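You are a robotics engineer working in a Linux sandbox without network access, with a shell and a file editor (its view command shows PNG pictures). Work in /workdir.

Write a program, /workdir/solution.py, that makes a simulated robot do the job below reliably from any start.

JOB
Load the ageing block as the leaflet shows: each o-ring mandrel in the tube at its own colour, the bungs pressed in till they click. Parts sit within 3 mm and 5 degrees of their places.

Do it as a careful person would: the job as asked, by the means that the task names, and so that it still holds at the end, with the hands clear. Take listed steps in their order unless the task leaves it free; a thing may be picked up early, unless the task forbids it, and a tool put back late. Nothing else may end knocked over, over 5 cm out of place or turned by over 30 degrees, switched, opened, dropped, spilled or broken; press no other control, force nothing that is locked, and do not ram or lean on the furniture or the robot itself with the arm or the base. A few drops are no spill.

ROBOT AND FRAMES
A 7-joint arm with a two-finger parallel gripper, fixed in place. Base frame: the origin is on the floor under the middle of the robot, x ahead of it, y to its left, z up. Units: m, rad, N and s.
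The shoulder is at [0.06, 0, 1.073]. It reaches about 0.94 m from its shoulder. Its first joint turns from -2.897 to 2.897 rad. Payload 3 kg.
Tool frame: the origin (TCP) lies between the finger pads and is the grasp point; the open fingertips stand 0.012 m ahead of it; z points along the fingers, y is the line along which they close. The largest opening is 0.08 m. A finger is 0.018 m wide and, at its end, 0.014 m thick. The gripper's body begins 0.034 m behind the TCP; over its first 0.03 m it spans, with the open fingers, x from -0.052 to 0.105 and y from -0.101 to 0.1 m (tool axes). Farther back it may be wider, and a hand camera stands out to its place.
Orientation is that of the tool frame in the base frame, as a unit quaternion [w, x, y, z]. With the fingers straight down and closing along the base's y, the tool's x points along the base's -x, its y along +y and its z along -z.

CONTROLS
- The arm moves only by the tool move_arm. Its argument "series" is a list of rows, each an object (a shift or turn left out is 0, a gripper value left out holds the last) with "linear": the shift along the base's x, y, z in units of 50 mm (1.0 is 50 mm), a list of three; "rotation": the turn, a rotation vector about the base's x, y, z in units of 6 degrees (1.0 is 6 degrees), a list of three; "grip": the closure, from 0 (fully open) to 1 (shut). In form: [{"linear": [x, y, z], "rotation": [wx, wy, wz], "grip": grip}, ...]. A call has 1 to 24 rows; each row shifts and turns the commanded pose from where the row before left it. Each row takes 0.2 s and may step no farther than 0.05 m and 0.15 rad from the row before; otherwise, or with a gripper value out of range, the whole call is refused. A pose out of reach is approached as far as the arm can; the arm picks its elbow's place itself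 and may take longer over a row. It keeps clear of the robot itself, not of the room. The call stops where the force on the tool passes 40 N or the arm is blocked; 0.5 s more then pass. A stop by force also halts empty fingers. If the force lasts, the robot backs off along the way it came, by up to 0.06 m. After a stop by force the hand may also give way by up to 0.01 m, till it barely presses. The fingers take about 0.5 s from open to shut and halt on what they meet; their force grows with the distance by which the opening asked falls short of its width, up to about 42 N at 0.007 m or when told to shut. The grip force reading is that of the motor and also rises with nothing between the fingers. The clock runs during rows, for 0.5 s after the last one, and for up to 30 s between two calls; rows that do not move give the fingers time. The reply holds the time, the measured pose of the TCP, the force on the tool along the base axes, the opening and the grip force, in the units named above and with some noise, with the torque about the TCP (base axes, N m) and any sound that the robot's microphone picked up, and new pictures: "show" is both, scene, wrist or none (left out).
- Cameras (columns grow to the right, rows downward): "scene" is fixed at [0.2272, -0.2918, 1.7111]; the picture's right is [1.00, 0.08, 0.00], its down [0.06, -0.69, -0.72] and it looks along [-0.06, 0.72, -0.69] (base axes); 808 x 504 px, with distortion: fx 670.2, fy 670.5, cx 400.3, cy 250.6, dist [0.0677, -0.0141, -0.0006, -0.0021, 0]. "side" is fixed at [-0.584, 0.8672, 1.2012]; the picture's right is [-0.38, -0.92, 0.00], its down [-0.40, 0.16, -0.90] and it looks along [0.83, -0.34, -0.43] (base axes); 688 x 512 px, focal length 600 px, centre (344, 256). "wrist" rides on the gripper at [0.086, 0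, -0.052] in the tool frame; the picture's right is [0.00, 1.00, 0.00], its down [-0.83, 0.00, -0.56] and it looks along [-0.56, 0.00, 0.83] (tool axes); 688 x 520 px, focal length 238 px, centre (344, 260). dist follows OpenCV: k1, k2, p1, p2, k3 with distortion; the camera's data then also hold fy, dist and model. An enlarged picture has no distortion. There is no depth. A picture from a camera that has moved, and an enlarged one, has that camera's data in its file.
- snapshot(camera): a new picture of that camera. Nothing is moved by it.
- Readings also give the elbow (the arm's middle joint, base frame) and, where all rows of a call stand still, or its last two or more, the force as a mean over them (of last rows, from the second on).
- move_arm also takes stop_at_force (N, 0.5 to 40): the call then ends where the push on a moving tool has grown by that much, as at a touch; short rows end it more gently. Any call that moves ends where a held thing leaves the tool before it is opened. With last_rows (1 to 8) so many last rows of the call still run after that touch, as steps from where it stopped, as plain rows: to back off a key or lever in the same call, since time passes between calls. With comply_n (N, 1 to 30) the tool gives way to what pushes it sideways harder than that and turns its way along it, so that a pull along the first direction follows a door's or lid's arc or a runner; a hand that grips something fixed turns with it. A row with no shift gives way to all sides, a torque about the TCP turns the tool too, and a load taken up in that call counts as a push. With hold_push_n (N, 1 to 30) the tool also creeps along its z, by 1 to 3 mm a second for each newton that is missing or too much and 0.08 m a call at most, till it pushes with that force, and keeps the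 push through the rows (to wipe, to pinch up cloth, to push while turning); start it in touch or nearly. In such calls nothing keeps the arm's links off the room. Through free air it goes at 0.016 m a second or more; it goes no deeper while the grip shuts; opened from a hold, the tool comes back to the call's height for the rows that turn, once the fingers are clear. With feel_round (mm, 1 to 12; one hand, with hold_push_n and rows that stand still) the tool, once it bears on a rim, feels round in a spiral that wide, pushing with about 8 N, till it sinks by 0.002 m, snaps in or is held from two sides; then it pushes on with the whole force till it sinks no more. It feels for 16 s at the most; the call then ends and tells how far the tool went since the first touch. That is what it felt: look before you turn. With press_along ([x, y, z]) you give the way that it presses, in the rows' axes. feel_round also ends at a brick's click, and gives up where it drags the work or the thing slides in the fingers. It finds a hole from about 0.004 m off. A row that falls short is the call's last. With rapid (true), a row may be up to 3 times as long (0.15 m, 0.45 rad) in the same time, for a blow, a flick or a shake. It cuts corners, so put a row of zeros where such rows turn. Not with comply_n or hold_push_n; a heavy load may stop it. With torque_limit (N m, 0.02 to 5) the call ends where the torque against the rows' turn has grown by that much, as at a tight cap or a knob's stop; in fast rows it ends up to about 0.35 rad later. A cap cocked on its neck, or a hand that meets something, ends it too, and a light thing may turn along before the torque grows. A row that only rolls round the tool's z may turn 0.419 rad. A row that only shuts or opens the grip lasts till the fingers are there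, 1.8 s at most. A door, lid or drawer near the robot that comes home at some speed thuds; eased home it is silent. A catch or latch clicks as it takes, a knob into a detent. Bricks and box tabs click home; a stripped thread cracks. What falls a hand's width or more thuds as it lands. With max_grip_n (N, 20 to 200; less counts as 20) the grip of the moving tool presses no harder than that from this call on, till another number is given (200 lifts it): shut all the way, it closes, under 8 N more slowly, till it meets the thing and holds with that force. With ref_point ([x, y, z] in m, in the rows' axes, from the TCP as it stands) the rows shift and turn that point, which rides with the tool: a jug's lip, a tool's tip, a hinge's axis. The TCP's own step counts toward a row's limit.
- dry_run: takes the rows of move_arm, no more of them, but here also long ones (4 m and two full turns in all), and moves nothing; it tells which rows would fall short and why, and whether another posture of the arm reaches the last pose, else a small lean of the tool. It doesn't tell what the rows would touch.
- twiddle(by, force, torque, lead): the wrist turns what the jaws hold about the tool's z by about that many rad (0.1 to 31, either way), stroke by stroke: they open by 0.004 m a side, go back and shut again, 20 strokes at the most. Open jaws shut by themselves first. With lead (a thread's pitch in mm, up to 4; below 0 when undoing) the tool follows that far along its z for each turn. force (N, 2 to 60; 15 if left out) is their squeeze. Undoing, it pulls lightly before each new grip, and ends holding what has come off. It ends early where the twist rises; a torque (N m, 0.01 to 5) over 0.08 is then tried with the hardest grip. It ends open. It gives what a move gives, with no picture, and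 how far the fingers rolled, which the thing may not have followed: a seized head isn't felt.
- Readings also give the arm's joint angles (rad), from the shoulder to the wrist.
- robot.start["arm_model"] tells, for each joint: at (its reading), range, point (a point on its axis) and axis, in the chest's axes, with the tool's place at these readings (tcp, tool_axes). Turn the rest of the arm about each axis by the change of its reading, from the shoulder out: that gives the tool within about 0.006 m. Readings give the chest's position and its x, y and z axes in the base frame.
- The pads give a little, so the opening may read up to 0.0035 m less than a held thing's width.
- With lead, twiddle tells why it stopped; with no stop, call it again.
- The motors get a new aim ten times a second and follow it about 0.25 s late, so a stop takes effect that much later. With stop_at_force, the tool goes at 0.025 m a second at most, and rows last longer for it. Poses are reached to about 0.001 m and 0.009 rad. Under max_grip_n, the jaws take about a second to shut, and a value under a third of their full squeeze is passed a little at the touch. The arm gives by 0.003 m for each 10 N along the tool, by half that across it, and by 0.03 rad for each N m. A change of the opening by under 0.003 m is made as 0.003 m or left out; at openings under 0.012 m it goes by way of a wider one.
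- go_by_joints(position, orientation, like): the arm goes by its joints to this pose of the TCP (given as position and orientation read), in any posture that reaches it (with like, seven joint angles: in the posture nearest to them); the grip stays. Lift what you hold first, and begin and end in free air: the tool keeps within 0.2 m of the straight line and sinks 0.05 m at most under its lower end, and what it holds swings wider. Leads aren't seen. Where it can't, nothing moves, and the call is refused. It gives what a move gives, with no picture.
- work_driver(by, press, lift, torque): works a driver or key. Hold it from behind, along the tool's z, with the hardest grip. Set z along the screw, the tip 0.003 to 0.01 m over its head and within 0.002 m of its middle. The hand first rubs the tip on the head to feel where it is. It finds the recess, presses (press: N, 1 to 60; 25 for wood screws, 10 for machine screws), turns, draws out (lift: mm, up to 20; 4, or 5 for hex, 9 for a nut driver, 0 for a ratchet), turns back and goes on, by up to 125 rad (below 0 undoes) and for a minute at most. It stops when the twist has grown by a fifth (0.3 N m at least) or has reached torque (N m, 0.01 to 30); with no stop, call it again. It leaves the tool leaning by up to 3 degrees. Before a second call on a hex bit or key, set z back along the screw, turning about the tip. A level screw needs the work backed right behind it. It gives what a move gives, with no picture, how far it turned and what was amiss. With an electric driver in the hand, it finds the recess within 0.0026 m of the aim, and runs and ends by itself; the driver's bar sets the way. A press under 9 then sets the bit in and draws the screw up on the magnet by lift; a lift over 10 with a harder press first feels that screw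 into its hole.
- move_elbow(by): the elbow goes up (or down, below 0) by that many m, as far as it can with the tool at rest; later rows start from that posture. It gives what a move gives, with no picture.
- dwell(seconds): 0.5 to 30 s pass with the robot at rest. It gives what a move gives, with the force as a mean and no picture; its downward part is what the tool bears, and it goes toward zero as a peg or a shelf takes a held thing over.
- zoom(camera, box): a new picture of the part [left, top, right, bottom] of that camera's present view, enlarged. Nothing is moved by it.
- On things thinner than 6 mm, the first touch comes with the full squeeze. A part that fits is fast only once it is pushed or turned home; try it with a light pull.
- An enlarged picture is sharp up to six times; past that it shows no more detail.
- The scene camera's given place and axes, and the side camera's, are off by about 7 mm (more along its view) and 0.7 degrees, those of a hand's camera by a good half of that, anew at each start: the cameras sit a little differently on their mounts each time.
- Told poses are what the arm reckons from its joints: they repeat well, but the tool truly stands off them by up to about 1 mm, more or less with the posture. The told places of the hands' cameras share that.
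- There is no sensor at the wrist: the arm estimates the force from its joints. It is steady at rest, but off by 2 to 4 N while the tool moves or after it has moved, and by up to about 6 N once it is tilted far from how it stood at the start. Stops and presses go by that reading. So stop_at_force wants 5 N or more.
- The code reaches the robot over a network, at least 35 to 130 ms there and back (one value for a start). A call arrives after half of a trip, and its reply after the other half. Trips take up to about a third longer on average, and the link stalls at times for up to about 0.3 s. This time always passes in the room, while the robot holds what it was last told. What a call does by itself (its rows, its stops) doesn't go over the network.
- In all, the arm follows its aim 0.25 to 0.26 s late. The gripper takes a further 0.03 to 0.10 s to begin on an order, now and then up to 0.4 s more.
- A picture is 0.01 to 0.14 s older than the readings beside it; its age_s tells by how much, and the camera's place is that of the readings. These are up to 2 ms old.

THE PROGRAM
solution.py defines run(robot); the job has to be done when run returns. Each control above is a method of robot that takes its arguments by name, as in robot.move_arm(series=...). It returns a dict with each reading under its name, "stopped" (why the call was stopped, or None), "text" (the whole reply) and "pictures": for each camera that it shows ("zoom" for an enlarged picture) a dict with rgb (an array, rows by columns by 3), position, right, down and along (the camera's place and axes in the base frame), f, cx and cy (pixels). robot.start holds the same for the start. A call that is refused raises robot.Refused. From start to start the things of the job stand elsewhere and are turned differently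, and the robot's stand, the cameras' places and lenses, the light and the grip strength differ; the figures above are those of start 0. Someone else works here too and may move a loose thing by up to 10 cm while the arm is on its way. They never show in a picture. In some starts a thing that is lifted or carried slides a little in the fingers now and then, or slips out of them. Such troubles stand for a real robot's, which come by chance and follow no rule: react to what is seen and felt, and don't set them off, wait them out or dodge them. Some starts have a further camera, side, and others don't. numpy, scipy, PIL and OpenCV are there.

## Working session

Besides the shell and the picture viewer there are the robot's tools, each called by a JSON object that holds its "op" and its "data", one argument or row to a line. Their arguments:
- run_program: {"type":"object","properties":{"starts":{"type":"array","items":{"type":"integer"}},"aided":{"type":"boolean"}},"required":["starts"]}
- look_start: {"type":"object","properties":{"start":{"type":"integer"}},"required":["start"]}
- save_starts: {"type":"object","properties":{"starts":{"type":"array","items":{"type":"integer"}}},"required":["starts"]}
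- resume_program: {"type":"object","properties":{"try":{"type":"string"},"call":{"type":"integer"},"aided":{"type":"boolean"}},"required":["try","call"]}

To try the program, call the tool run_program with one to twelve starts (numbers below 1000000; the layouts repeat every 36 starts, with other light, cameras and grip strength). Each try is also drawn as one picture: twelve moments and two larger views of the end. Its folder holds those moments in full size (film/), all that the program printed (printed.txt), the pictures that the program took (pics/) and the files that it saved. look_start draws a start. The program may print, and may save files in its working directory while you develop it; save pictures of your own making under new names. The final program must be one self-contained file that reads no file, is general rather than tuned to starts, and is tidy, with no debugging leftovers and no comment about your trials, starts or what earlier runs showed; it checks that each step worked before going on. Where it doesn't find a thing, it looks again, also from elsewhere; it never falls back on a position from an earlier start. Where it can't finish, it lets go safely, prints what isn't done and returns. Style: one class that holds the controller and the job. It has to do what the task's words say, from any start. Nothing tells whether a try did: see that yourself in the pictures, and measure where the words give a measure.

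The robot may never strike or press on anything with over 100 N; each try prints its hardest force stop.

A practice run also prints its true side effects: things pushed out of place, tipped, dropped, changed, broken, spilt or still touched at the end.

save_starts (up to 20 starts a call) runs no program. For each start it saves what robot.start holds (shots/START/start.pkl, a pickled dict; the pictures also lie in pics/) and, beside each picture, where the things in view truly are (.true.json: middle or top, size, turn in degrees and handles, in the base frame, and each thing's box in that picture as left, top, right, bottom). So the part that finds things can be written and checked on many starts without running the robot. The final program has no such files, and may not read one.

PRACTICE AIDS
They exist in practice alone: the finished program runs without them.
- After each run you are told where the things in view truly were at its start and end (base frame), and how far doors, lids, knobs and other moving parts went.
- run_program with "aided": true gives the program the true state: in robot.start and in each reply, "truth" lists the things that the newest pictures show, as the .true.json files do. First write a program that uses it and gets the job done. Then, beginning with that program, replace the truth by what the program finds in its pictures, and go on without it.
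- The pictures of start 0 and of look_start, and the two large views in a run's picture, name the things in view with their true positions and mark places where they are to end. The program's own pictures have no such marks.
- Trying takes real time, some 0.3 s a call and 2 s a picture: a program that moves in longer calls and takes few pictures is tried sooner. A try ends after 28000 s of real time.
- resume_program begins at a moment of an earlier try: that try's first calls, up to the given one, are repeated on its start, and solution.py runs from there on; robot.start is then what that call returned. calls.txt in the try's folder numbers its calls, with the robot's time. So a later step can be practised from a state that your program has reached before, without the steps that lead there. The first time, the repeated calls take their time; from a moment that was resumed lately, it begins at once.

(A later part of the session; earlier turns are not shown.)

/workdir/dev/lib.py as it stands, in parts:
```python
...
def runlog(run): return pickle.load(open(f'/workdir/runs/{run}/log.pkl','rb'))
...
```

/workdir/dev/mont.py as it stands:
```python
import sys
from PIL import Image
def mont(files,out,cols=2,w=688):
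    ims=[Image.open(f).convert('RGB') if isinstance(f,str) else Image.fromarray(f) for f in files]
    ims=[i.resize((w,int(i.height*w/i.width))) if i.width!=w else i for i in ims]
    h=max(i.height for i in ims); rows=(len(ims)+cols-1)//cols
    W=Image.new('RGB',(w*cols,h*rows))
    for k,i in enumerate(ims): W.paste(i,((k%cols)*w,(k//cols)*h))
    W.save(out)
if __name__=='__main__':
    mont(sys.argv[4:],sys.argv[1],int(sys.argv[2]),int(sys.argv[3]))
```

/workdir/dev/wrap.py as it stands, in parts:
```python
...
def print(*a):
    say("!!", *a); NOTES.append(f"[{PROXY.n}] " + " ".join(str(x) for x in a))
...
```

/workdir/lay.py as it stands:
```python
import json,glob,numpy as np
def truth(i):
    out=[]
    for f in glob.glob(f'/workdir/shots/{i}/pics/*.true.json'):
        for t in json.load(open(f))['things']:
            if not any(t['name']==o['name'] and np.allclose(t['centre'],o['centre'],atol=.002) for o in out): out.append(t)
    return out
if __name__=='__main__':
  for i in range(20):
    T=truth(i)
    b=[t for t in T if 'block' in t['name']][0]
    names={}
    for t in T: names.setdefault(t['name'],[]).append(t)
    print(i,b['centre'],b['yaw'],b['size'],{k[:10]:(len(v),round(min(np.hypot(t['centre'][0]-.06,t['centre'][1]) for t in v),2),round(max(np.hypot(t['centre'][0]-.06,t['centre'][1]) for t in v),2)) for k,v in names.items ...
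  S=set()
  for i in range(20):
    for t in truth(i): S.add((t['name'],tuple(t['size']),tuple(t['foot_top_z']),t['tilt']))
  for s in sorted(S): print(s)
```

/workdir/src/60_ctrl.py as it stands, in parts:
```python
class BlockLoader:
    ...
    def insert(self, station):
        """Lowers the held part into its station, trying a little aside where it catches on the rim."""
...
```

View /workdir/start0/pics/000_scene.png

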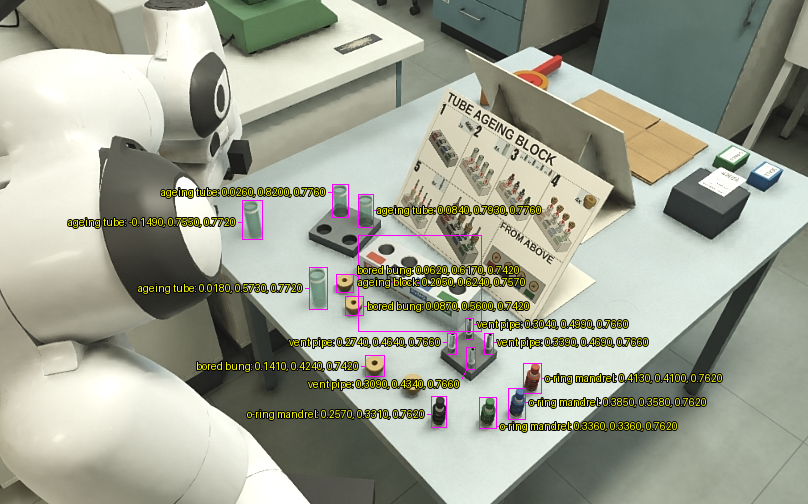

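```bash
cd /workdir; ls runs; ls runs/017* | head -50; cat dev/lib.py dev/show.py dev/mkresume.py dev/press.py dev/held.py
```

```text
002_start1
003_start0
004_start0
005_start0
006_start0
007_start0
008_start11
008_start12
008_start13
008_start2
008_start3
008_start37
008_start4
008_start5
008_start6
008_start7
009_start0
010_start0
011_start0
012_start0
013_start0
014_start0
015_start0
016_start2
016_start3
016_start37
016_start4
016_start5
016_start6
017_start0
017_start3
017_start4
017_start6
017_start7
017_start8
runs/017_start0:
calls.txt
detail.txt
film
film.png
log.pkl
pics
printed.txt
solution.py
texts.txt

runs/017_start3:
calls.txt
detail.txt
film
film.png
log.pkl
pics
printed.txt
solution.py
texts.txt

runs/017_start4:
calls.txt
detail.txt
film
film.png
log.pkl
pics
printed.txt
solution.py
texts.txt

runs/017_start6:
calls.txt
detail.txt
film
film.png
log.pkl
pics
printed.txt
solution.py
texts.txt

runs/017_start7:
calls.txt
detail.txt
film
film.png
log.pkl
import glob,sys,pickle
sys.path.insert(0,'/workdir'); sys.path.insert(0,'/workdir/dev')
for _f in sorted(glob.glob('/workdir/src/*.py')): exec(compile(open(_f).read(),_f,'exec'))
from mont import mont
from lay import truth
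np.set_printoptions(precision=3,suppress=True,linewidth=160)
def lview(l,mount=np.zeros(6),opening=.08):
    return hand_view(l[3],make_pose(l[1],l[2]),opening,mount)
def rgb_of(view): return np.clip(np.exp(view.log)-12+.5,0,255).astype(np.uint8)
def draw(img,view,pts,col=(255,0,255),r=1):
    for u in project(view,np.asarray(pts).reshape(-1,3)):
        if np.abs(u).max()<5000: cv2.circle(img,(int(round(u[0]*16)),int(round(u[1]*16))),int(r*16),col,-1,cv2.LINE_AA,4)
    return img
SETS=[37,2,3,4,5,6,7,11,12,13]
def load(s): return pickle.load(open(f'/workdir/runs/008_start{s}/log.pkl','rb'))
def kind_of(t): return {'ageing tube':'tube','o-ring mandrel':'mandrel','vent pipe':'pipe','bored bung':'bung'}.get(t['name'])
def truth_parts(T):
    out=[];k=0
    for t in T:
        if not kind_of(t): continue
        p=make_part(kind_of(t),make_pose([*t['centre'][:2],t['foot_top_z'][0]]))
        if p.kind=='mandrel': p.colour=STATIONS[k]; k+=1
        out.append(p)
    return out
def overlay(view,part,pose,**k):
    img=rgb_of(view); e=visible_edges(view,part,pose,**k); P=apply(pose,e.points); t=e.tint.any(1)
    draw(img,view,P[t],(255,0,255),1.3); draw(img,view,P[~t],(255,255,0),1.3); return img
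import json,os,re
def picfile(run,call):
    d=f'/workdir/runs/{run}'
    calls=[int(l.split()[0][1:]) for l in open(d+'/texts.txt') if re.match(r'#\d+ (snapshot|zoom)',l)]
    files=[f for f in sorted(glob.glob(d+'/pics/*.png'),key=lambda f:int(os.path.basename(f).split('_')[0])) if not os.path.basename(f).startswith('000')]
    return files[len(files)-len(calls):][calls.index(call)]
def runlog(run): return pickle.load(open(f'/workdir/runs/{run}/log.pkl','rb'))
def runview(run,call,log=None):
    log=log or runlog(run); f=picfile(run,call)
    v=[l for l in log if l[0]=='view' and l[1]==call][0]
    mounts=[l[4] for l in log if l[0].startswith('fit_') and l[4].any()]
    pic=json.load(open(f[:-3]+'json')); pic['rgb']=cv2.imread(f)[:,:,::-1]
    view=hand_view(pic,v[2],v[3],mounts[-1] if mounts else np.zeros(6)); view.call=call
    return view
from lib import *
# show.py cols width run:call ...
mont([picfile(a.split(':')[0],int(a.split(':')[1])) for a in sys.argv[3:]],'/tmp/m.png',int(sys.argv[1]),int(sys.argv[2]))
# mkresume.py RUN INDEX [experiment.py]: solution.py that goes on from the INDEXth load of RUN
import sys,pickle,base64,zlib,subprocess
run,index=sys.argv[1],int(sys.argv[2])
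st=[l for l in pickle.load(open(f'/workdir/runs/{run}/log.pkl','rb')) if l[0]=='state'][index]
subprocess.run(['/workdir/mk.sh'])
with open('/workdir/solution.py','a') as f:
    f.write(f"\nSTATE = {base64.b64encode(zlib.compress(pickle.dumps(st[2])))!r}\n")
    if len(sys.argv)>3: f.write(open(sys.argv[3]).read())
print('resume at call',st[1])
import re,sys,ast
for run in sys.argv[1:]:
    T={}
    for l in open(f'/workdir/runs/{run}/texts.txt'):
        m=re.match(r'#(\d+) move_arm (\{.*?\})',l)
        if m:
            g=lambda k: ast.literal_eval(re.search(r'\| '+k+r'=(\[.*?\]|[\d.]+)',l).group(1))
            T[int(m.group(1))]=(ast.literal_eval(m.group(2)),g('position'),g('force'),g('grip_width'),'snap' in l,'stopped=' in l)
    for c in T:
        if T[c][4]:
            s=max(k for k in T if k<=c and 'stop_at_force' in T[k][0])
            print(run,s,f"w{T[s][3]*1e3:.1f}",' '.join(f"{'T' if T[k][0]['series']>6 else ''}{T[k][1][2]*1e3-840:.1f}/{T[k][2][2]:.0f}{'!' if T[k][5] else ''}{'*' if T[k][4] else ''}" for k in T if s<=k<=c+1), f"lat {max((T[k][2][0]**2+T[k][2][1]**2)**.5 for k in T if s<=k<=c):.0f}")
from lib import *
for run in sys.argv[1:]:
    log=runlog(run); out=[]
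    for l in log:
        if l[0]=='fit_held':
            k=l[6][0].kind; G=np.linalg.inv(l[2])@l[8]; d=(G-l[6][1])[:3,3]*1e3
            out.append(f"{k[0]}{l[1]}:{l[9]:.2f}({d[0]:.1f},{d[2]:.1f})")
    print(run,' '.join(out))
```

```bash
cd /workdir && python3 dev/press.py 017_start0 017_start3 017_start4 017_start6 017_start7 017_start8; python3 dev/held.py 017_start0 017_start3 017_start4 017_start6 017_start7 017_start8; nproc; free -g
```

```text
017_start0 227 w30.1 5.5/1 T6.5/2 6.3/6 6.0/9 5.6/12 4.8/16 4.3/19 3.9/22 -0.4/19* -0.2/2 lat 2
017_start0 258 w30.1 11.6/1! 10.1/3 8.9/6 6.2/7 5.7/9 5.0/13 4.4/16 -0.1/12* 0.0/2 lat 3
017_start0 288 w31.7 6.3/-0 T6.6/0 6.4/6 5.4/9 5.0/11 4.3/15 3.7/20 -0.6/18* -0.4/2 lat 2
017_start0 318 w32.0 7.5/0 T8.2/3 8.1/7 8.0/11 7.7/15 7.6/19 7.1/25 6.6/27 6.0/31 6.7/2 T8.0/5 8.0/4 7.8/7 7.8/11 7.1/15 6.7/18 6.1/22 6.1/24 5.4/28 1.5/26* 1.9/3 lat 3
017_start3 337 w49.0 0.5/0 0.6/-0 0.1/-2 -0.1/-1 T5.8/-2 5.7/2 5.3/6 4.6/10 3.9/12 3.3/15 3.0/17 -1.1/15* -0.4/-2 lat 4
017_start3 394 w29.8 9.0/4 6.5/4 5.7/6 5.0/11 4.2/14 3.8/17 0.1/15* 0.1/6 lat 2
017_start3 421 w29.8 10.2/7 7.5/8 7.1/10 6.9/12 6.2/17 5.6/20 5.2/22 1.2/22* 1.3/6 lat 5
017_start4 217 w30.1 8.8/7 5.8/8 5.3/12 4.8/16 4.5/19 3.5/22 -0.3/19* -0.2/7 lat 5
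017_start4 244 w31.8 7.6/7 5.3/7 4.4/11 4.1/15 3.2/17 -0.7/14* -0.6/6 lat 4
017_start4 270 w31.5 8.8/3! 8.3/5 7.0/9 4.7/7 3.9/12 3.2/15 2.8/19 -1.6/14* -1.4/1 lat 2
017_start4 298 w30.1 8.3/7 7.5/10 5.1/10 4.6/13 3.9/16 3.2/21 2.6/25 -1.3/22* -1.2/6 lat 2
017_start6 211 w31.9 11.9/1! 11.9/5 11.8/9 11.3/11 10.9/15 9.9/15 8.1/15 6.8/17 4.5/17 4.1/19 4.0/22 3.5/24 3.3/29 T4.7/-0 T8.1/4 8.0/8 7.8/10 7.4/13 6.9/17 6.0/19 5.2/21 4.7/23 4.2/27 4.1/29 2.6/33 T3.1/2 T7.9/1 7.8/3 7.7/7 7.5/9 7.2/12 6.5/16 6.2/19 3.1/18 3.0/24 2.7/27 2.7/30 2.4/34 2.9/2 T7.3/-1 T8.8/4 8.7/7 8.6/11 8.4/15 8.0/18 7.8/20 7.5/24 6.9/28 4.3/27 -2.6/21 -2.9/28 -3.0/30 -3.0/34 -3.1/39 T-2.7/5 T7.4/0 T7.4/0 6.5/4 5.8/7 3.0/7 2.9/12 2.5/14 1.6/17 1.4/19 1.1/23 0.6/26 0.2/28 -3.6/27* -3.3/1 lat 13
017_start6 306 w31.9 8.4/7 7.5/9 5.3/10 4.8/12 4.4/16 3.6/18 3.3/21 -1.1/17* -1.0/5 lat 3
017_start6 334 w29.9 6.0/1 T6.9/0 6.5/5 5.5/8 5.2/10 4.5/13 0.1/12* 0.2/1 lat 4
017_start6 363 w31.3 5.5/1 T5.9/1 5.8/6 5.0/8 4.5/10 3.8/14 3.3/18 2.5/21 -1.1/18* -1.2/1 lat 4
017_start7 250 w31.7 6.1/-0 T5.5/-1 5.1/3 4.7/6 4.0/10 3.2/12 2.8/15 2.1/17 1.4/20 -2.6/19* -2.3/1 lat 3
017_start7 282 w31.5 5.8/0 T5.8/-0 5.7/3 5.4/7 5.2/9 4.5/12 4.1/15 3.4/18 3.0/22 -1.4/19* -0.8/-2 lat 3
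017_start8 208 w31.1 7.2/1 T7.8/4 7.7/7 7.4/9 6.8/12 6.4/14 5.9/17 1.1/13* 1.3/2 lat 3
017_start8 237 w31.1 5.3/1 T5.1/1 4.9/6 4.6/9 3.7/12 3.3/13 2.8/16 2.5/20 -2.0/16* -1.8/1 lat 2
017_start8 267 w31.1 5.7/1 T5.3/0 4.4/3 4.3/6 3.9/11 3.8/15 3.3/18 2.9/21 2.7/24 2.5/27 1.7/30 2.3/-0 T6.3/1 5.6/1 4.0/1 3.8/4 3.4/9 3.0/12 2.6/16 2.2/17 1.7/22 1.4/23 0.7/27 -3.5/23* -2.6/-1 lat 3
017_start8 313 w32.2 5.9/0 T6.8/0 6.7/4 5.7/7 4.7/10 4.3/14 -0.1/9* -0.1/1 lat 2
017_start0 t48:0.50(0.0,-0.0) t48:0.51(-0.2,-0.1) t50:0.51(-0.0,-0.0) t50:0.51(-0.2,-0.1) t70:0.54(-0.1,0.0) t70:0.54(-0.2,-0.2) t72:0.51(-0.1,0.0) t72:0.51(-0.4,-0.2) t91:0.48(-0.7,0.1) t91:0.49(-0.6,-0.3) t91:0.49(-0.5,-0.3) t93:0.48(0.1,-0.0) t93:0.51(0.3,-0.5) t93:0.51(0.4,-0.6) t113:0.44(-1.3,0.3) t113:0.48(-1.2,-0.3) t113:0.48(-0.9,-0.5) t115:0.43(-2.5,0.5) t115:0.45(-1.0,-0.1) t115:0.45(-0.8,-0.3) t120:0.44(2.0,-0.4) t120:0.45(1.9,-0.6) t120:0.45(2.1,-0.7) m138:0.68(-0.1,0.0) m138:0.69(-0.4,0.0) m140:0.69(0.1,0.0) m140:0.70(-0.5,0.9) m161:0.69(0.6,0.1) m161:0.74(-0.3,0.4) m163:0.74(-1.1,-0.1) m181:0.69(0.2,0.0) m181:0.71(-0.6,1.8) m183:0.70(0.1,0.0) m183:0.73(-0.6,2.1) m201:0.60(-0.0,0.0) m201:0.60(-0.2,0.2) m201:0.60(-0.3,0.3) m203:0.64(-0.0,0.0) m203:0.62(-0.9,2.1) m203:0.63(-0.8,1.8) b223:0.74(0.3,0.0) b223:0.74(-0.5,0.5) b223:0.74(-0.1,0.3) b225:0.69(-0.0,-0.0) b225:0.70(0.3,-0.2) b225:0.70(0.4,-0.3) b254:0.73(0.1,0.0) b254:0.73(-0.7,0.5) b254:0.73(-0.4,0.3) b256:0.71(-0.0,-0.0) b256:0.72(0.2,-0.2) b256:0.72(0.3,-0.2) b284:0.61(-0.3,0.0) b284:0.69(-3.4,1.8) b284:0.69(-3.4,1.8) b286:0.61(0.6,-0.0) b286:0.75(2.8,-1.3) b286:0.75(3.2,-1.5) b314:0.63(-0.7,0.1) b314:0.68(-2.9,1.5) b314:0.66(-5.1,2.8) b316:0.70(0.9,-0.2) b316:0.73(-0.6,0.9) b316:0.74(-0.5,0.8) p359:0.78(0.6,-0.0) p359:0.78(-0.2,1.0) p361:0.76(-0.0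,-0.0) p361:0.75(0.2,-0.0) p380:0.79(-0.2,-0.0) p382:0.80(-0.1,-0.0) p402:0.76(0.9,0.0) p402:0.75(0.1,1.9) p404:0.75(0.0,-0.0) p404:0.70(-0.1,-0.9) p472:0.73(-0.6,0.0) p472:0.73(-1.1,1.0) p474:0.73(0.0,-0.0) p474:0.71(0.6,-0.0)
017_start3 t43:0.49(-0.2,0.0) t43:0.44(-2.9,1.0) t45:0.54(0.4,0.0) t45:0.54(0.3,0.1) t63:0.44(-0.9,-0.0) t63:0.46(-0.9,-0.2) t63:0.47(-0.8,-0.3) t65:0.51(0.4,-0.0) t65:0.54(-0.0,-0.3) t85:0.48(-1.8,-0.1) t85:0.51(-0.2,-0.2) t87:0.54(1.8,0.1) t87:0.54(1.5,0.0) t106:0.45(-0.8,-0.0) t106:0.46(-0.9,-0.0) t106:0.47(-0.9,-0.0) t108:0.47(-0.1,-0.0) t108:0.47(-0.6,-0.2) t108:0.47(-0.5,-0.2) m128:0.71(1.1,0.1) m128:0.74(0.1,-0.2) m130:0.74(-0.9,-0.1) m149:0.68(1.3,0.1) m149:0.65(1.4,0.4) m151:0.73(-0.9,-0.1) m151:0.71(-1.4,1.0) m169:0.73(0.0,0.1) m169:0.76(-0.7,0.1) m171:0.73(-1.1,-0.1) m171:0.73(-0.4,-1.0) m190:0.56(0.9,0.1) m190:0.57(-0.0,0.1) m190:0.57(-0.0,0.3) m192:0.57(-1.1,-0.1) m192:0.57(-1.1,1.0) m192:0.57(-1.1,0.9) b214:0.58(0.1,-0.0) b214:0.68(-3.1,1.8) b214:0.68(-3.0,1.7) b216:0.63(0.1,-0.0) b216:0.65(3.5,-1.7) b216:0.70(3.3,-1.7) b315:0.62(0.5,-0.0) b315:0.50(-2.6,1.7) b315:0.52(-2.6,1.7) b317:0.71(-0.1,-0.0) b317:0.73(0.2,-0.2) b317:0.73(0.4,-0.3) b323:0.70(-0.6,-0.0) b323:0.74(1.6,-1.0) b323:0.75(1.4,-0.9) b390:0.72(-0.3,-0.0) b390:0.54(-3.4,1.7) b390:0.58(-3.4,1.6) b392:0.70(0.5,-0.0) b392:0.64(-0.9,0.7) b392:0.69(0.1,0.2) b417:0.66(1.1,0.0) b417:0.72(-1.4,1.7) b417:0.73(-0.7,1.3) b419:0.70(0.0,0.0) b419:0.70(-0.8,0.6) b419:0.70(-0.6,0.5) p555:0.73(0.8,0.0) p555:0.71(-1.7,3.0) p557:0.77(-0.7,-0.0) p557:0.75(-1.6,2.2) p577:0.79(1.1,0.0) p579:0.72(-1.9,0.0) p579:0.74(-2.0,1.0) p600:0.78(1.4,0.0) p602:0.70(-1.8,0.0) p602:0.69(-2.2,2.3)
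017_start4 t39:0.54(0.5,-0.0) t39:0.53(-0.5,0.1) t41:0.52(0.1,-0.0) t41:0.52(0.2,-0.0) t59:0.45(0.2,0.0) t59:0.46(0.1,-0.0) t59:0.46(0.1,-0.1) t61:0.50(0.1,-0.0) t61:0.50(0.3,-0.1) t82:0.46(-0.1,-0.0) t82:0.47(-0.7,0.0) t82:0.47(-0.8,0.0) t84:0.46(-0.0,-0.0) t84:0.47(-0.1,-0.1) t84:0.47(-0.0,-0.1) t103:0.45(-0.3,-0.0) t103:0.45(0.1,-0.1) t103:0.45(0.1,-0.2) t105:0.45(-0.0,-0.0) t105:0.46(0.1,-0.1) t105:0.46(0.3,-0.2) m123:0.66(-0.3,0.0) m123:0.67(0.0,0.1) m125:0.65(0.1,-0.0) m125:0.66(0.0,1.0) m143:0.73(-0.0,0.0) m145:0.73(-0.1,0.0) m163:0.71(-0.1,0.0) m163:0.72(-0.5,0.9) m165:0.73(0.0,0.0) m165:0.74(-0.2,1.0) m186:0.60(0.2,-0.0) m186:0.60(-0.1,1.1) m186:0.60(-0.0,0.9) m188:0.63(0.0,-0.0) m188:0.64(-0.0,1.1) m188:0.64(0.0,0.9) b213:0.66(-0.5,-0.0) b213:0.65(-1.9,0.8) b213:0.66(-1.5,0.5) b215:0.72(0.1,-0.0) b215:0.74(0.6,-0.4) b215:0.74(0.7,-0.4) b240:0.60(0.1,0.0) b240:0.59(-4.2,2.6) b240:0.60(0.5,-0.0) b242:0.63(0.2,0.0) b242:0.65(-0.9,0.7) b242:0.65(-0.5,0.5) b266:0.61(-0.1,0.0) b266:0.60(-3.4,1.9) b266:0.61(-3.3,1.8) b268:0.76(0.1,0.0) b268:0.77(-0.8,0.5) b294:0.73(-0.9,0.0) b294:0.73(-0.4,-0.2) b294:0.73(-0.1,-0.4) b296:0.67(-0.1,-0.0) b296:0.70(0.7,-0.4) b296:0.70(1.2,-0.7) p323:0.74(1.7,0.0) p323:0.68(-0.3,-1.0) p325:0.74(-0.5,0.0) p325:0.74(-1.5,1.1) p343:0.74(0.2,-0.0) p343:0.74(0.5,-0.0) p345:0.70(1.4,0.0) p345:0.73(1.1,-0.8) p364:0.73(2.0,-0.4) p364:0.73(1.8,-0.3) p366:0.69(0.4,-0.1) p366:0.70(-0.3,0.2) p366:0.71(-0.4,0.3) p385:0.66(-0.9,0.1) p385:0.68(1.5,0.6) p385:0.68(1.4,0.6) p387:0.68(2.0,-0.4) p387:0.69(3.1,-0.5) p387:0.69(3.1,-0.5)
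017_start6 t37:0.52(-0.7,-0.0) t37:0.52(0.6,-0.8) t39:0.53(0.2,-0.0) t39:0.54(0.7,-0.1) t58:0.48(-0.2,-0.0) t58:0.50(-0.1,-0.2) t58:0.50(-0.1,-0.2) t60:0.48(0.1,-0.0) t60:0.49(0.2,-0.2) t78:0.44(-0.1,-0.0) t78:0.44(0.2,-0.1) t78:0.44(0.2,-0.1) t80:0.48(0.1,-0.0) t80:0.49(0.5,-0.1) t80:0.49(1.1,-0.5) t99:0.47(-0.2,-0.0) t99:0.48(-0.3,-0.5) t99:0.47(-0.0,-0.7) t101:0.49(0.0,-0.0) t101:0.51(0.2,-0.3) m120:0.69(-0.5,-0.0) m120:0.68(0.2,-0.9) m122:0.69(0.8,0.1) m122:0.70(0.6,-0.5) m141:0.68(-0.5,-0.2) m141:0.74(-0.4,1.6) m143:0.75(0.9,0.2) m163:0.73(-0.4,0.0) m165:0.74(0.0,0.0) m185:0.70(-0.6,0.0) m185:0.69(-0.2,-0.9) m187:0.70(0.0,0.0) m187:0.70(-0.1,-0.0) b207:0.55(0.0,0.0) b207:0.62(-3.1,1.7) b207:0.63(-2.8,1.5) b209:0.59(0.6,0.0) b209:0.65(1.9,-0.8) b209:0.65(1.8,-0.8) b300:0.55(-0.1,0.0) b300:0.61(-2.2,1.0) b300:0.61(-2.3,1.1) b302:0.63(-0.2,0.0) b302:0.53(-2.3,1.9) b302:0.62(-2.0,0.8) b330:0.63(1.2,-0.0) b330:0.64(0.5,0.3) b330:0.64(0.7,0.2) b332:0.62(0.2,-0.0) b332:0.62(-0.6,0.3) b332:0.63(-0.3,0.1) b359:0.63(-0.7,-0.0) b359:0.64(-2.2,0.8) b359:0.64(-1.9,0.6) b361:0.70(-0.3,-0.0) b361:0.69(-1.3,0.4) b361:0.69(-1.1,0.3) p391:0.75(1.2,0.0) p391:0.78(0.8,-0.1) p393:0.72(0.3,-0.0) p393:0.75(-0.1,-0.1) p416:0.79(1.2,0.0) p418:0.76(-0.4,0.0) p418:0.74(0.1,-0.9) p436:0.76(-1.1,0.0) p436:0.80(-0.6,-0.0) p438:0.75(1.7,0.0) p438:0.74(-0.3,-1.0) p457:0.76(-0.4,-0.0) p457:0.76(0.5,-0.2) p459:0.75(-0.0,-0.0) p459:0.69(1.1,1.9)
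017_start7 t38:0.53(0.1,-0.0) t38:0.53(-0.1,-0.2) t40:0.53(0.1,-0.0) t40:0.54(0.0,-0.2) t60:0.49(-2.3,-0.1) t60:0.51(-1.5,-0.1) t62:0.50(2.3,0.1) t62:0.50(2.3,-0.0) t80:0.50(0.0,-0.0) t80:0.51(-0.2,-0.1) t82:0.51(0.0,-0.0) t82:0.51(-0.0,-0.1) t100:0.47(-0.8,0.2) t100:0.49(-0.5,-0.2) t100:0.50(-0.5,-0.3) t102:0.46(-0.0,-0.0) t102:0.48(0.7,-0.5) t102:0.49(0.7,-0.6) m120:0.66(1.2,0.1) m120:0.70(0.1,-0.1) m122:0.67(-0.4,0.0) m122:0.71(-1.6,1.0) m141:0.73(0.3,0.0) m141:0.69(-0.0,-1.0) m143:0.70(0.8,0.1) m143:0.76(-0.3,1.2) m163:0.72(-0.3,0.0) m163:0.73(-0.5,0.8) m165:0.74(0.1,-0.0) m185:0.63(0.0,0.0) m185:0.63(-0.1,1.0) m185:0.63(-0.1,0.8) m187:0.63(-0.0,0.0) m187:0.63(-0.1,0.1) m187:0.63(-0.2,0.2) b246:0.67(-0.1,0.0) b246:0.69(-4.4,2.6) b246:0.70(-4.3,2.5) b248:0.76(0.1,0.0) b248:0.78(-0.7,0.5) b278:0.65(0.2,0.0) b278:0.66(-4.3,2.7) b278:0.66(-4.3,2.6) b280:0.69(0.3,0.0) b280:0.74(-0.7,0.7) b280:0.73(-0.2,0.5) p663:0.67(-2.5,-0.0) p663:0.72(0.6,-0.9) p663:0.72(0.5,-0.8) p665:0.75(2.0,0.1) p665:0.78(2.8,-0.1) p683:0.70(1.6,0.0) p683:0.80(0.5,0.0) p685:0.75(0.1,-0.0) p685:0.75(0.1,-0.1)
017_start8 t37:0.58(0.1,-0.0) t39:0.57(-0.1,0.0) t57:0.49(-1.0,-0.0) t57:0.50(-1.3,-0.2) t59:0.51(0.0,-0.0) t59:0.52(0.3,-0.2) t78:0.44(-0.6,0.1) t78:0.44(-0.5,-0.1) t78:0.44(-0.4,-0.2) t80:0.44(0.1,-0.0) t80:0.44(0.1,-0.3) t80:0.44(0.2,-0.3) t99:0.44(0.1,-0.0) t99:0.44(-1.5,0.9) t99:0.45(-1.3,0.8) t101:0.39(-0.3,0.1) t101:0.39(-0.3,0.1) t101:0.39(-0.3,0.1) m119:0.70(0.3,-0.1) m119:0.68(0.3,-1.1) m121:0.70(-0.2,0.0) m121:0.70(-0.2,0.0) m139:0.70(0.0,0.0) m139:0.70(-0.5,0.9) m141:0.71(0.0,-0.0) m141:0.67(-0.8,2.1) m159:0.70(-0.1,0.0) m159:0.71(-0.2,0.1) m161:0.69(0.0,0.0) m161:0.68(-0.6,2.0) m180:0.60(1.0,0.1) m180:0.62(-0.2,0.9) m180:0.64(-0.1,0.5) m182:0.61(-1.5,-0.1) m182:0.64(-1.2,0.8) m182:0.64(-1.3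,0.3) b202:0.70(0.5,-0.1) b202:0.70(-1.8,1.4) b202:0.69(-1.8,1.4) b204:0.72(0.0,0.0) b204:0.72(-1.4,0.9) b204:0.74(-0.3,0.3) b233:0.65(0.2,0.0) b233:0.67(-0.9,0.7) b233:0.67(-0.6,0.6) b235:0.67(0.1,0.0) b235:0.71(-1.1,0.7) b235:0.69(-0.4,0.3) b263:0.62(0.3,0.0) b263:0.63(-2.3,1.5) b263:0.64(-2.1,1.3) b265:0.69(0.1,0.0) b265:0.71(-1.1,0.6) b265:0.71(-0.2,0.2) b309:0.59(0.1,0.0) b309:0.66(-4.5,2.6) b309:0.66(-4.5,2.6) b311:0.51(0.2,0.0) b311:0.72(3.2,-2.1) b311:0.72(3.3,-2.2) p339:0.76(1.6,-0.3) p339:0.77(0.9,-0.2) p341:0.76(-2.2,0.5) p341:0.75(-2.3,0.4) p360:0.80(0.1,-0.0) p362:0.79(0.3,-0.0) p381:0.79(0.2,0.0) p383:0.78(-0.2,-0.0) p401:0.81(0.1,-0.0) p403:0.80(-0.0,-0.0)
2
               total        used        free      shared  buff/cache   available
Mem:               3           0           3           0           0           3
Swap:              0           0           0
```

```bash
cd /workdir && grep -n "^bung 0" -A48 runs/017_start3/detail.txt | cut -c1-170 | head -80
```

```text
105:bung 0 tilt 0 call 202 t 282.3: at [414. 305. 731.] turn -1 lean 0 plan s 0.4
106-   bung#205 0.89 dfoot [ 2.6  0.2 -0. ] dtop [ 2.6  0.2 -0. ]
107-   bung#209 0.78 dfoot [ 0.2 -0.2  0.1] dtop [ 0.2 -0.2  0.1]
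108-   block#213 0.93 d [ 1.2 -0.3  0. ]
109-   held#214 0.58 dfoot [ 0.1 -0.3 -0. ] dtop [ 0.1 -0.3 -0. ]
110-   held#214 0.68 dfoot [-3.1 -0.5  1.8] dtop [-2.7 -0.5  1.8]
111-   held#214 0.68 dfoot [-3.  -0.5  1.7] dtop [-2.6 -0.5  1.7]
112-   tube#214 0.49 dfoot [ 0.8 -0.1 -0. ] dtop [ 0.8 -0.2 -0. ]
113-   held#216 0.63 dfoot [ 0.1  0.1 -0. ] dtop [ 0.2  0.1 -0. ]
114-   held#216 0.65 dfoot [ 3.5 -0.2 -1.7] dtop [ 2.6 -0.2 -1.7]
115-   held#216 0.70 dfoot [ 3.3 -0.2 -1.7] dtop [ 2.7 -0.2 -1.7]
116-   pushed: foot z 3.2 turn -23 snapped False Fmax 29.3
117-   in: turn -23 foot-seat [ 4.8 -0.1  3.2] w 0.0307
118-   pushed: foot z 4.5 turn 57 snapped False Fmax 31.6
119-   STOP 253 stopped in row 2: the force on the tool passed its limit at 42 N (the readings are from after the stop); the commanded pose is now the measured one
120-   pushed: foot z 3.7 turn -98 snapped False Fmax 32.3
121-   pushed: foot z 4.6 turn 122 snapped False Fmax 36.0
122-   pushed: foot z 3.9 turn -99 snapped False Fmax 37.0
123-   bung#281 0.77 dfoot [ 4.1 -0.9 -4.8] dtop [ 4.1 -0.9 -4.8]
124-   not seated bung 0
125-!! red station: the bung isn't seen in its place
126-   bung#283 0.93 dfoot [ 5.6 -0.8 -6.1] dtop [ 5.6 -0.8 -6.1]
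127-   not seated bung 0
128-   bung#285 0.19 dfoot [ 2.6  2.3 -8. ] dtop [ 2.6  2.3 -8. ]
129-   not seated bung 0
130-   bung#287 0.90 dfoot [ 4.6 -1.  -4.8] dtop [ 4.6 -1.  -4.8]
131-   not seated bung 0
132-   block#297 0.94 d [ 3.8 -3.1  0. ]
133-bench ['rack', 'stand'] bun:0.75 bun:0.71 bun:0.70 pip:0.56 pip:0.54 pip~:0.56 pip:0.50 call 299
134-   fallen pipe [494.8  93.7 737.4] tilt 93 yaw 78
135:bung 0 tilt 0 call 300 t 422.6: at [456. 244. 731.] turn -2 lean 0 plan s 2.6
136-   bung#304 0.85 dfoot [ 1.8 -1.2  0. ] dtop [ 1.8 -1.2  0. ]
137-   bung#310 0.76 dfoot [0.2 0.2 0.1] dtop [0.3 0.2 0.1]
138-   block#314 0.94 d [0.9 1.1 0. ]
139-   held#315 0.62 dfoot [ 0.5 -0.6 -0. ] dtop [ 0.5 -0.6 -0. ]
140-   held#315 0.50 dfoot [-2.6 -0.2  1.7] dtop [-2.2 -0.2  1.7]
141-   held#315 0.52 dfoot [-2.6 -0.3  1.7] dtop [-2.1 -0.3  1.7]
142-   tube#315 0.36 dfoot [0.2 0.9 0. ] dtop [0.2 0.9 0. ]
143-   held#317 0.71 dfoot [-0.1 -0.1 -0. ] dtop [-0.1 -0.1 -0. ]
144-   held#317 0.73 dfoot [ 0.2 -0.2 -0.2] dtop [ 0.2 -0.2 -0.2]
145-   held#317 0.73 dfoot [ 0.4 -0.2 -0.3] dtop [ 0.4 -0.2 -0.3]
146-   STOP 320 stopped in row 2: the force on the tool passed its limit at 46 N (the readings are from after the stop); the commanded pose is now the measured one
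147-!! red station: stopped in row 2: the force on the tool passed its limit at 46 N (the readings are from after the stop); the commanded pose is now the measured one
148-put down call 320
149-   held#323 0.70 dfoot [-0.6  0.  -0. ] dtop [-0.6  0.  -0. ]
150-   held#323 0.74 dfoot [ 1.6 -0.2 -1. ] dtop [ 0.9 -0.2 -1. ]
151-   held#323 0.75 dfoot [ 1.4 -0.2 -0.9] dtop [ 0.8 -0.2 -0.9]
152-   heard thud call 328
153-   heard thud, thud call 329
154-   rest [360.9 548.8 730.6] tilt 0
155-   bung#331 0.93 dfoot [ 2.   1.9 -6.1] dtop [ 2.   1.9 -6.1]
156-   bung#335 0.88 dfoot [-0.2 -0.3  0.1] dtop [-0.2 -0.4  0.1]
157-   bung#340 0.81 dfoot [ 0.2 -0.2  0.3] dtop [ 0.2 -0.2  0.3]
158-   heard snap call 350
159-   pushed: foot z -0.3 turn 47 snapped True Fmax 34.5
160-   bung#354 0.92 dfoot [1.2 1.7 0. ] dtop [1.2 1.7 0. ]
161-bung 1 tilt 0 call 355 t 494.7: at [361. 549. 731.] turn -1 lean 0 plan s 0.3
162-   bung#358 0.13 dfoot [-6.3 -7.1  0. ] dtop [-6.3 -7.1  0. ]
163-!! black station: the bung isn't where it was
164-   bung#360 0.17 dfoot [-2.6 -1.1 -7.7] dtop [-2.6 -1.1 -7.7]
165-   not seated bung 1
166-   bung#362 0.18 dfoot [-2.4 -2.1 -8.2] dtop [-2.4 -2.1 -8.2]
167-   not seated bung 1
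168-   bung#364 0.18 dfoot [-2.5  2.3 -8.7] dtop [-2.5  2.3 -8.7]
169-   not seated bung 1
170-   block#374 0.95 d [-0.2 -0.   0. ]
171-bench ['rack', 'stand'] bun:0.75 bun:0.71 pip:0.58 pip:0.54 pip:0.51 pip~:0.57 call 376
172-   fallen pipe [493.3  93.7 737.4] tilt 93 yaw 78
173-bung 1 tilt 0 call 377 t 537.3: at [456. 134. 731.] turn -9 lean 0 plan s 2.9
174-   bung#381 0.86 dfoot [ 0.6 -2.3 -0.1] dtop [ 0.6 -2.3 -0.1]
175-   bung#385 0.69 dfoot [ 0.3 -0.6  0.1] dtop [ 0.3 -0.6  0.1]
176-   block#389 0.97 d [0.6 0.5 0. ]
177-   held#390 0.72 dfoot [-0.3 -0.6 -0. ] dtop [-0.3 -0.6 -0. ]
178-   held#390 0.54 dfoot [-3.4 -0.1  1.7] dtop [-3.  -0.1  1.7]
179-   held#390 0.58 dfoot [-3.4 -0.2  1.6] dtop [-2.8 -0.2  1.6]
180-   tube#390 0.54 dfoot [-0.3  0.7 -0. ] dtop [-0.3  0.7 -0. ]
181-   held#392 0.70 dfoot [ 0.5 -0.2 -0. ] dtop [ 0.4 -0.2 -0. ]
182-   held#392 0.64 dfoot [-0.9 -0.   0.7] dtop [-0.7 -0.   0.7]
183-   held#392 0.69 dfoot [ 0.1 -0.1  0.2] dtop [ 0.1 -0.1  0.2]
```

```bash
cd /workdir && grep -E "^#(21[0-9]|22[0-9]|23[0-3]) " runs/017_start3/texts.txt | sed -e 's/joint angles=[^|]*|//' -e 's/finger_force=[^|]*|//' | cut -c1-200; python3 - <<'E'
import sys; sys.path.insert(0,'dev')
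from lib import *
log=runlog('017_start3')
for l in log:
    if l[0]=='fit_held' and l[1] in (214,216,315,317): print(l[1],l[9].round(2),'grip in',l[6][1][:3,3]*1e3,'fit',(np.linalg.inv(l[2])@l[8])[:3,3]*1e3,'world',l[8][:3,3]*1e3,'open',l[3])
    if l[0]=='fit_resting' and l[1] in (214,216,281,283): print(l[1],l[6][0].kind,l[9].round(2),l[8][:3,3]*1e3)
E
```

```text
#210 move_arm {'series': 1} t=293.3 | position=[0.4174, 0.3054, 0.7525] | force=[-0.4, -0.3, -0.1] | mean force=[-0.29, -0.44, -0.18] | grip_width=0.0257 |  joint angles=[0.51, 0.483, 0.145, 2.438, -0
#211 dry_run {'series': 1} every row is in reach=
#212 move_arm {'series': 16} t=297.2 | position=[0.5765, 0.3377, 0.8804] | force=[-0.2, 0.5, -1.8] | mean force=[0.03, 0.41, -1.62] | grip_width=0.0257 |  joint angles=[0.415, 0.463, 0.171, 1.962, -0.
#213 snapshot {'camera': 'wrist'} taken=
#214 zoom {'camera': 'wrist', 'box': [261, 221, 451, 411]} 2.74 times; it has an f, cx and cy of its own=
#215 move_arm {'series': 4} t=299.1 | position=[0.5758, 0.3369, 0.8613] | force=[-1.3, 0.3, -1.0] | mean force=[-0.87, 0.28, -0.96] | grip_width=0.031 |  joint angles=[0.419, 0.497, 0.166, 1.96, -0.12
#216 zoom {'camera': 'wrist', 'box': [279, 257, 433, 412]} 3.36 times; it has an f, cx and cy of its own=
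#217 move_arm {'series': 3} t=300.7 | position=[0.5757, 0.3375, 0.8589] | force=[-0.9, -0.5, -0.9] | mean force=[-0.7, -0.44, -1.12] | grip_width=0.0316 |  joint angles=[0.415, 0.506, 0.169, 1.951, -0
#218 move_arm {'series': 5, 'stop_at_force': 8} stopped=stopped in row 5: the force on the tool changed by as much as was asked; the commanded pose now lies on the row's line, as far along as the tool
#219 move_arm {'series': 2} t=303.4 | position=[0.5761, 0.3375, 0.8522] | force=[-0.3, -0.1, 4.5] | grip_width=0.0316 |  joint angles=[0.417, 0.52, 0.166, 1.948, -0.117, 0.7, 0.48]
#220 move_arm {'series': 2} t=304.4 | position=[0.576, 0.3373, 0.8521] | force=[-0.6, -0.3, 9.6] | grip_width=0.0316 |  joint angles=[0.417, 0.52, 0.166, 1.95, -0.117, 0.698, 0.48]
#221 move_arm {'series': 2} t=305.4 | position=[0.5764, 0.3381, 0.8514] | force=[0.0, 1.0, 11.1] | grip_width=0.0316 |  joint angles=[0.417, 0.522, 0.166, 1.948, -0.117, 0.693, 0.48]
#222 move_arm {'series': 2} t=306.4 | position=[0.5761, 0.3379, 0.8513] | force=[-0.2, 0.8, 14.3] | grip_width=0.0316 |  joint angles=[0.415, 0.522, 0.168, 1.953, -0.115, 0.688, 0.478]
#223 move_arm {'series': 2} t=307.4 | position=[0.5776, 0.3381, 0.8485] | force=[5.6, 1.7, 14.4] | grip_width=0.0313 |  joint angles=[0.415, 0.527, 0.168, 1.951, -0.113, 0.679, 0.478]
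#224 move_arm {'series': 2} t=308.4 | position=[0.5782, 0.338, 0.8475] | force=[7.6, 1.3, 15.6] | grip_width=0.031 |  joint angles=[0.415, 0.531, 0.166, 1.951, -0.115, 0.674, 0.48]
#225 move_arm {'series': 2} t=309.3 | position=[0.5795, 0.3373, 0.8458] | force=[9.7, 4.4, 14.9] | grip_width=0.031 |  joint angles=[0.415, 0.534, 0.164, 1.95, -0.117, 0.67, 0.48]
#226 move_arm {'series': 2} t=310.3 | position=[0.5794, 0.3374, 0.845] | force=[10.3, 1.8, 18.7] | grip_width=0.0307 |  joint angles=[0.415, 0.536, 0.164, 1.946, -0.119, 0.672, 0.48]
#227 move_arm {'series': 2} t=311.3 | position=[0.5795, 0.3376, 0.8446] | force=[11.5, 0.5, 22.1] | grip_width=0.0307 |  joint angles=[0.417, 0.536, 0.162, 1.95, -0.122, 0.665, 0.483]
#228 move_arm {'series': 2} t=312.3 | position=[0.5795, 0.3378, 0.8445] | force=[9.6, -0.2, 26.2] | grip_width=0.0307 |  joint angles=[0.419, 0.538, 0.161, 1.95, -0.124, 0.661, 0.483]
#229 move_arm {'series': 2} t=313.3 | position=[0.5794, 0.338, 0.8445] | force=[9.1, -0.4, 29.3] | grip_width=0.0307 |  joint angles=[0.421, 0.536, 0.159, 1.955, -0.127, 0.651, 0.485]
#230 move_arm {'series': 7} t=315.2 | position=[0.5791, 0.3373, 0.8452] | force=[2.6, -0.4, -0.9] | mean force=[2.89, -0.11, -0.9] | grip_width=0.0307 |  joint angles=[0.417, 0.539, 0.162, 1.939, -0.1
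#231 dry_run {'series': 2} every row is in reach=
#232 move_arm {'series': 15} t=318.9 | position=[0.58, 0.3366, 0.8492] | force=[-3.8, 1.8, 2.6] | mean force=[-3.93, 1.92, 2.25] | grip_width=0.0307 |  joint angles=[0.192, 0.569, 0.403, 1.927, -0.346
#233 move_arm {'series': 2} t=319.9 | position=[0.58, 0.3366, 0.8492] | force=[-4.4, 2.0, 6.2] | grip_width=0.0307 |  joint angles=[0.192, 0.569, 0.401, 1.929, -0.346, 0.728, -0.766]
214 0.58 grip in [ 0.244  0.    21.671] fit [ 0.305 -0.333 21.669] world [576.253 337.362 858.73 ] open 0.0257
214 0.68 grip in [ 0.244  0.    21.671] fit [-2.862 -0.543 23.426] world [579.409 337.702 856.973] open 0.0257
214 0.68 grip in [ 0.244  0.    21.671] fit [-2.775 -0.533 23.36 ] world [579.321 337.697 857.039] open 0.0257
214 tube 0.49 [578.229 337.308 745.578]
216 0.63 grip in [-2.862 -0.543 23.426] fit [-2.714 -0.457 23.421] world [578.42  336.81  837.864] open 0.031
216 0.65 grip in [-2.862 -0.543 23.426] fit [ 0.661 -0.773 21.709] world [575.159 335.927 839.598] open 0.031
216 0.7 grip in [-2.862 -0.543 23.426] fit [ 0.401 -0.782 21.773] world [575.416 335.963 839.533] open 0.031
281 bung 0.77 [580.676 336.489 819.747]
283 bung 0.93 [582.205 336.536 818.501]
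315 0.62 grip in [-0.033 -0.    22.003] fit [ 0.445 -0.579 22.002] world [580.485 334.255 858.503] open 0.0245
315 0.5 grip in [-0.033 -0.    22.003] fit [-2.663 -0.199 23.743] world [583.47  335.173 856.747] open 0.0245
315 0.52 grip in [-0.033 -0.    22.003] fit [-2.659 -0.268 23.691] world [583.478 335.105 856.799] open 0.0245
317 0.71 grip in [ 0.445 -0.579 22.002] fit [ 0.3   -0.682 21.994] world [583.07  335.48  842.805] open 0.0295
317 0.73 grip in [ 0.445 -0.579 22.002] fit [ 0.606 -0.749 21.773] world [582.78  335.359 843.026] open 0.0295
317 0.73 grip in [ 0.445 -0.579 22.002] fit [ 0.814 -0.771 21.655] world [582.578 335.301 843.144] open 0.0295
```

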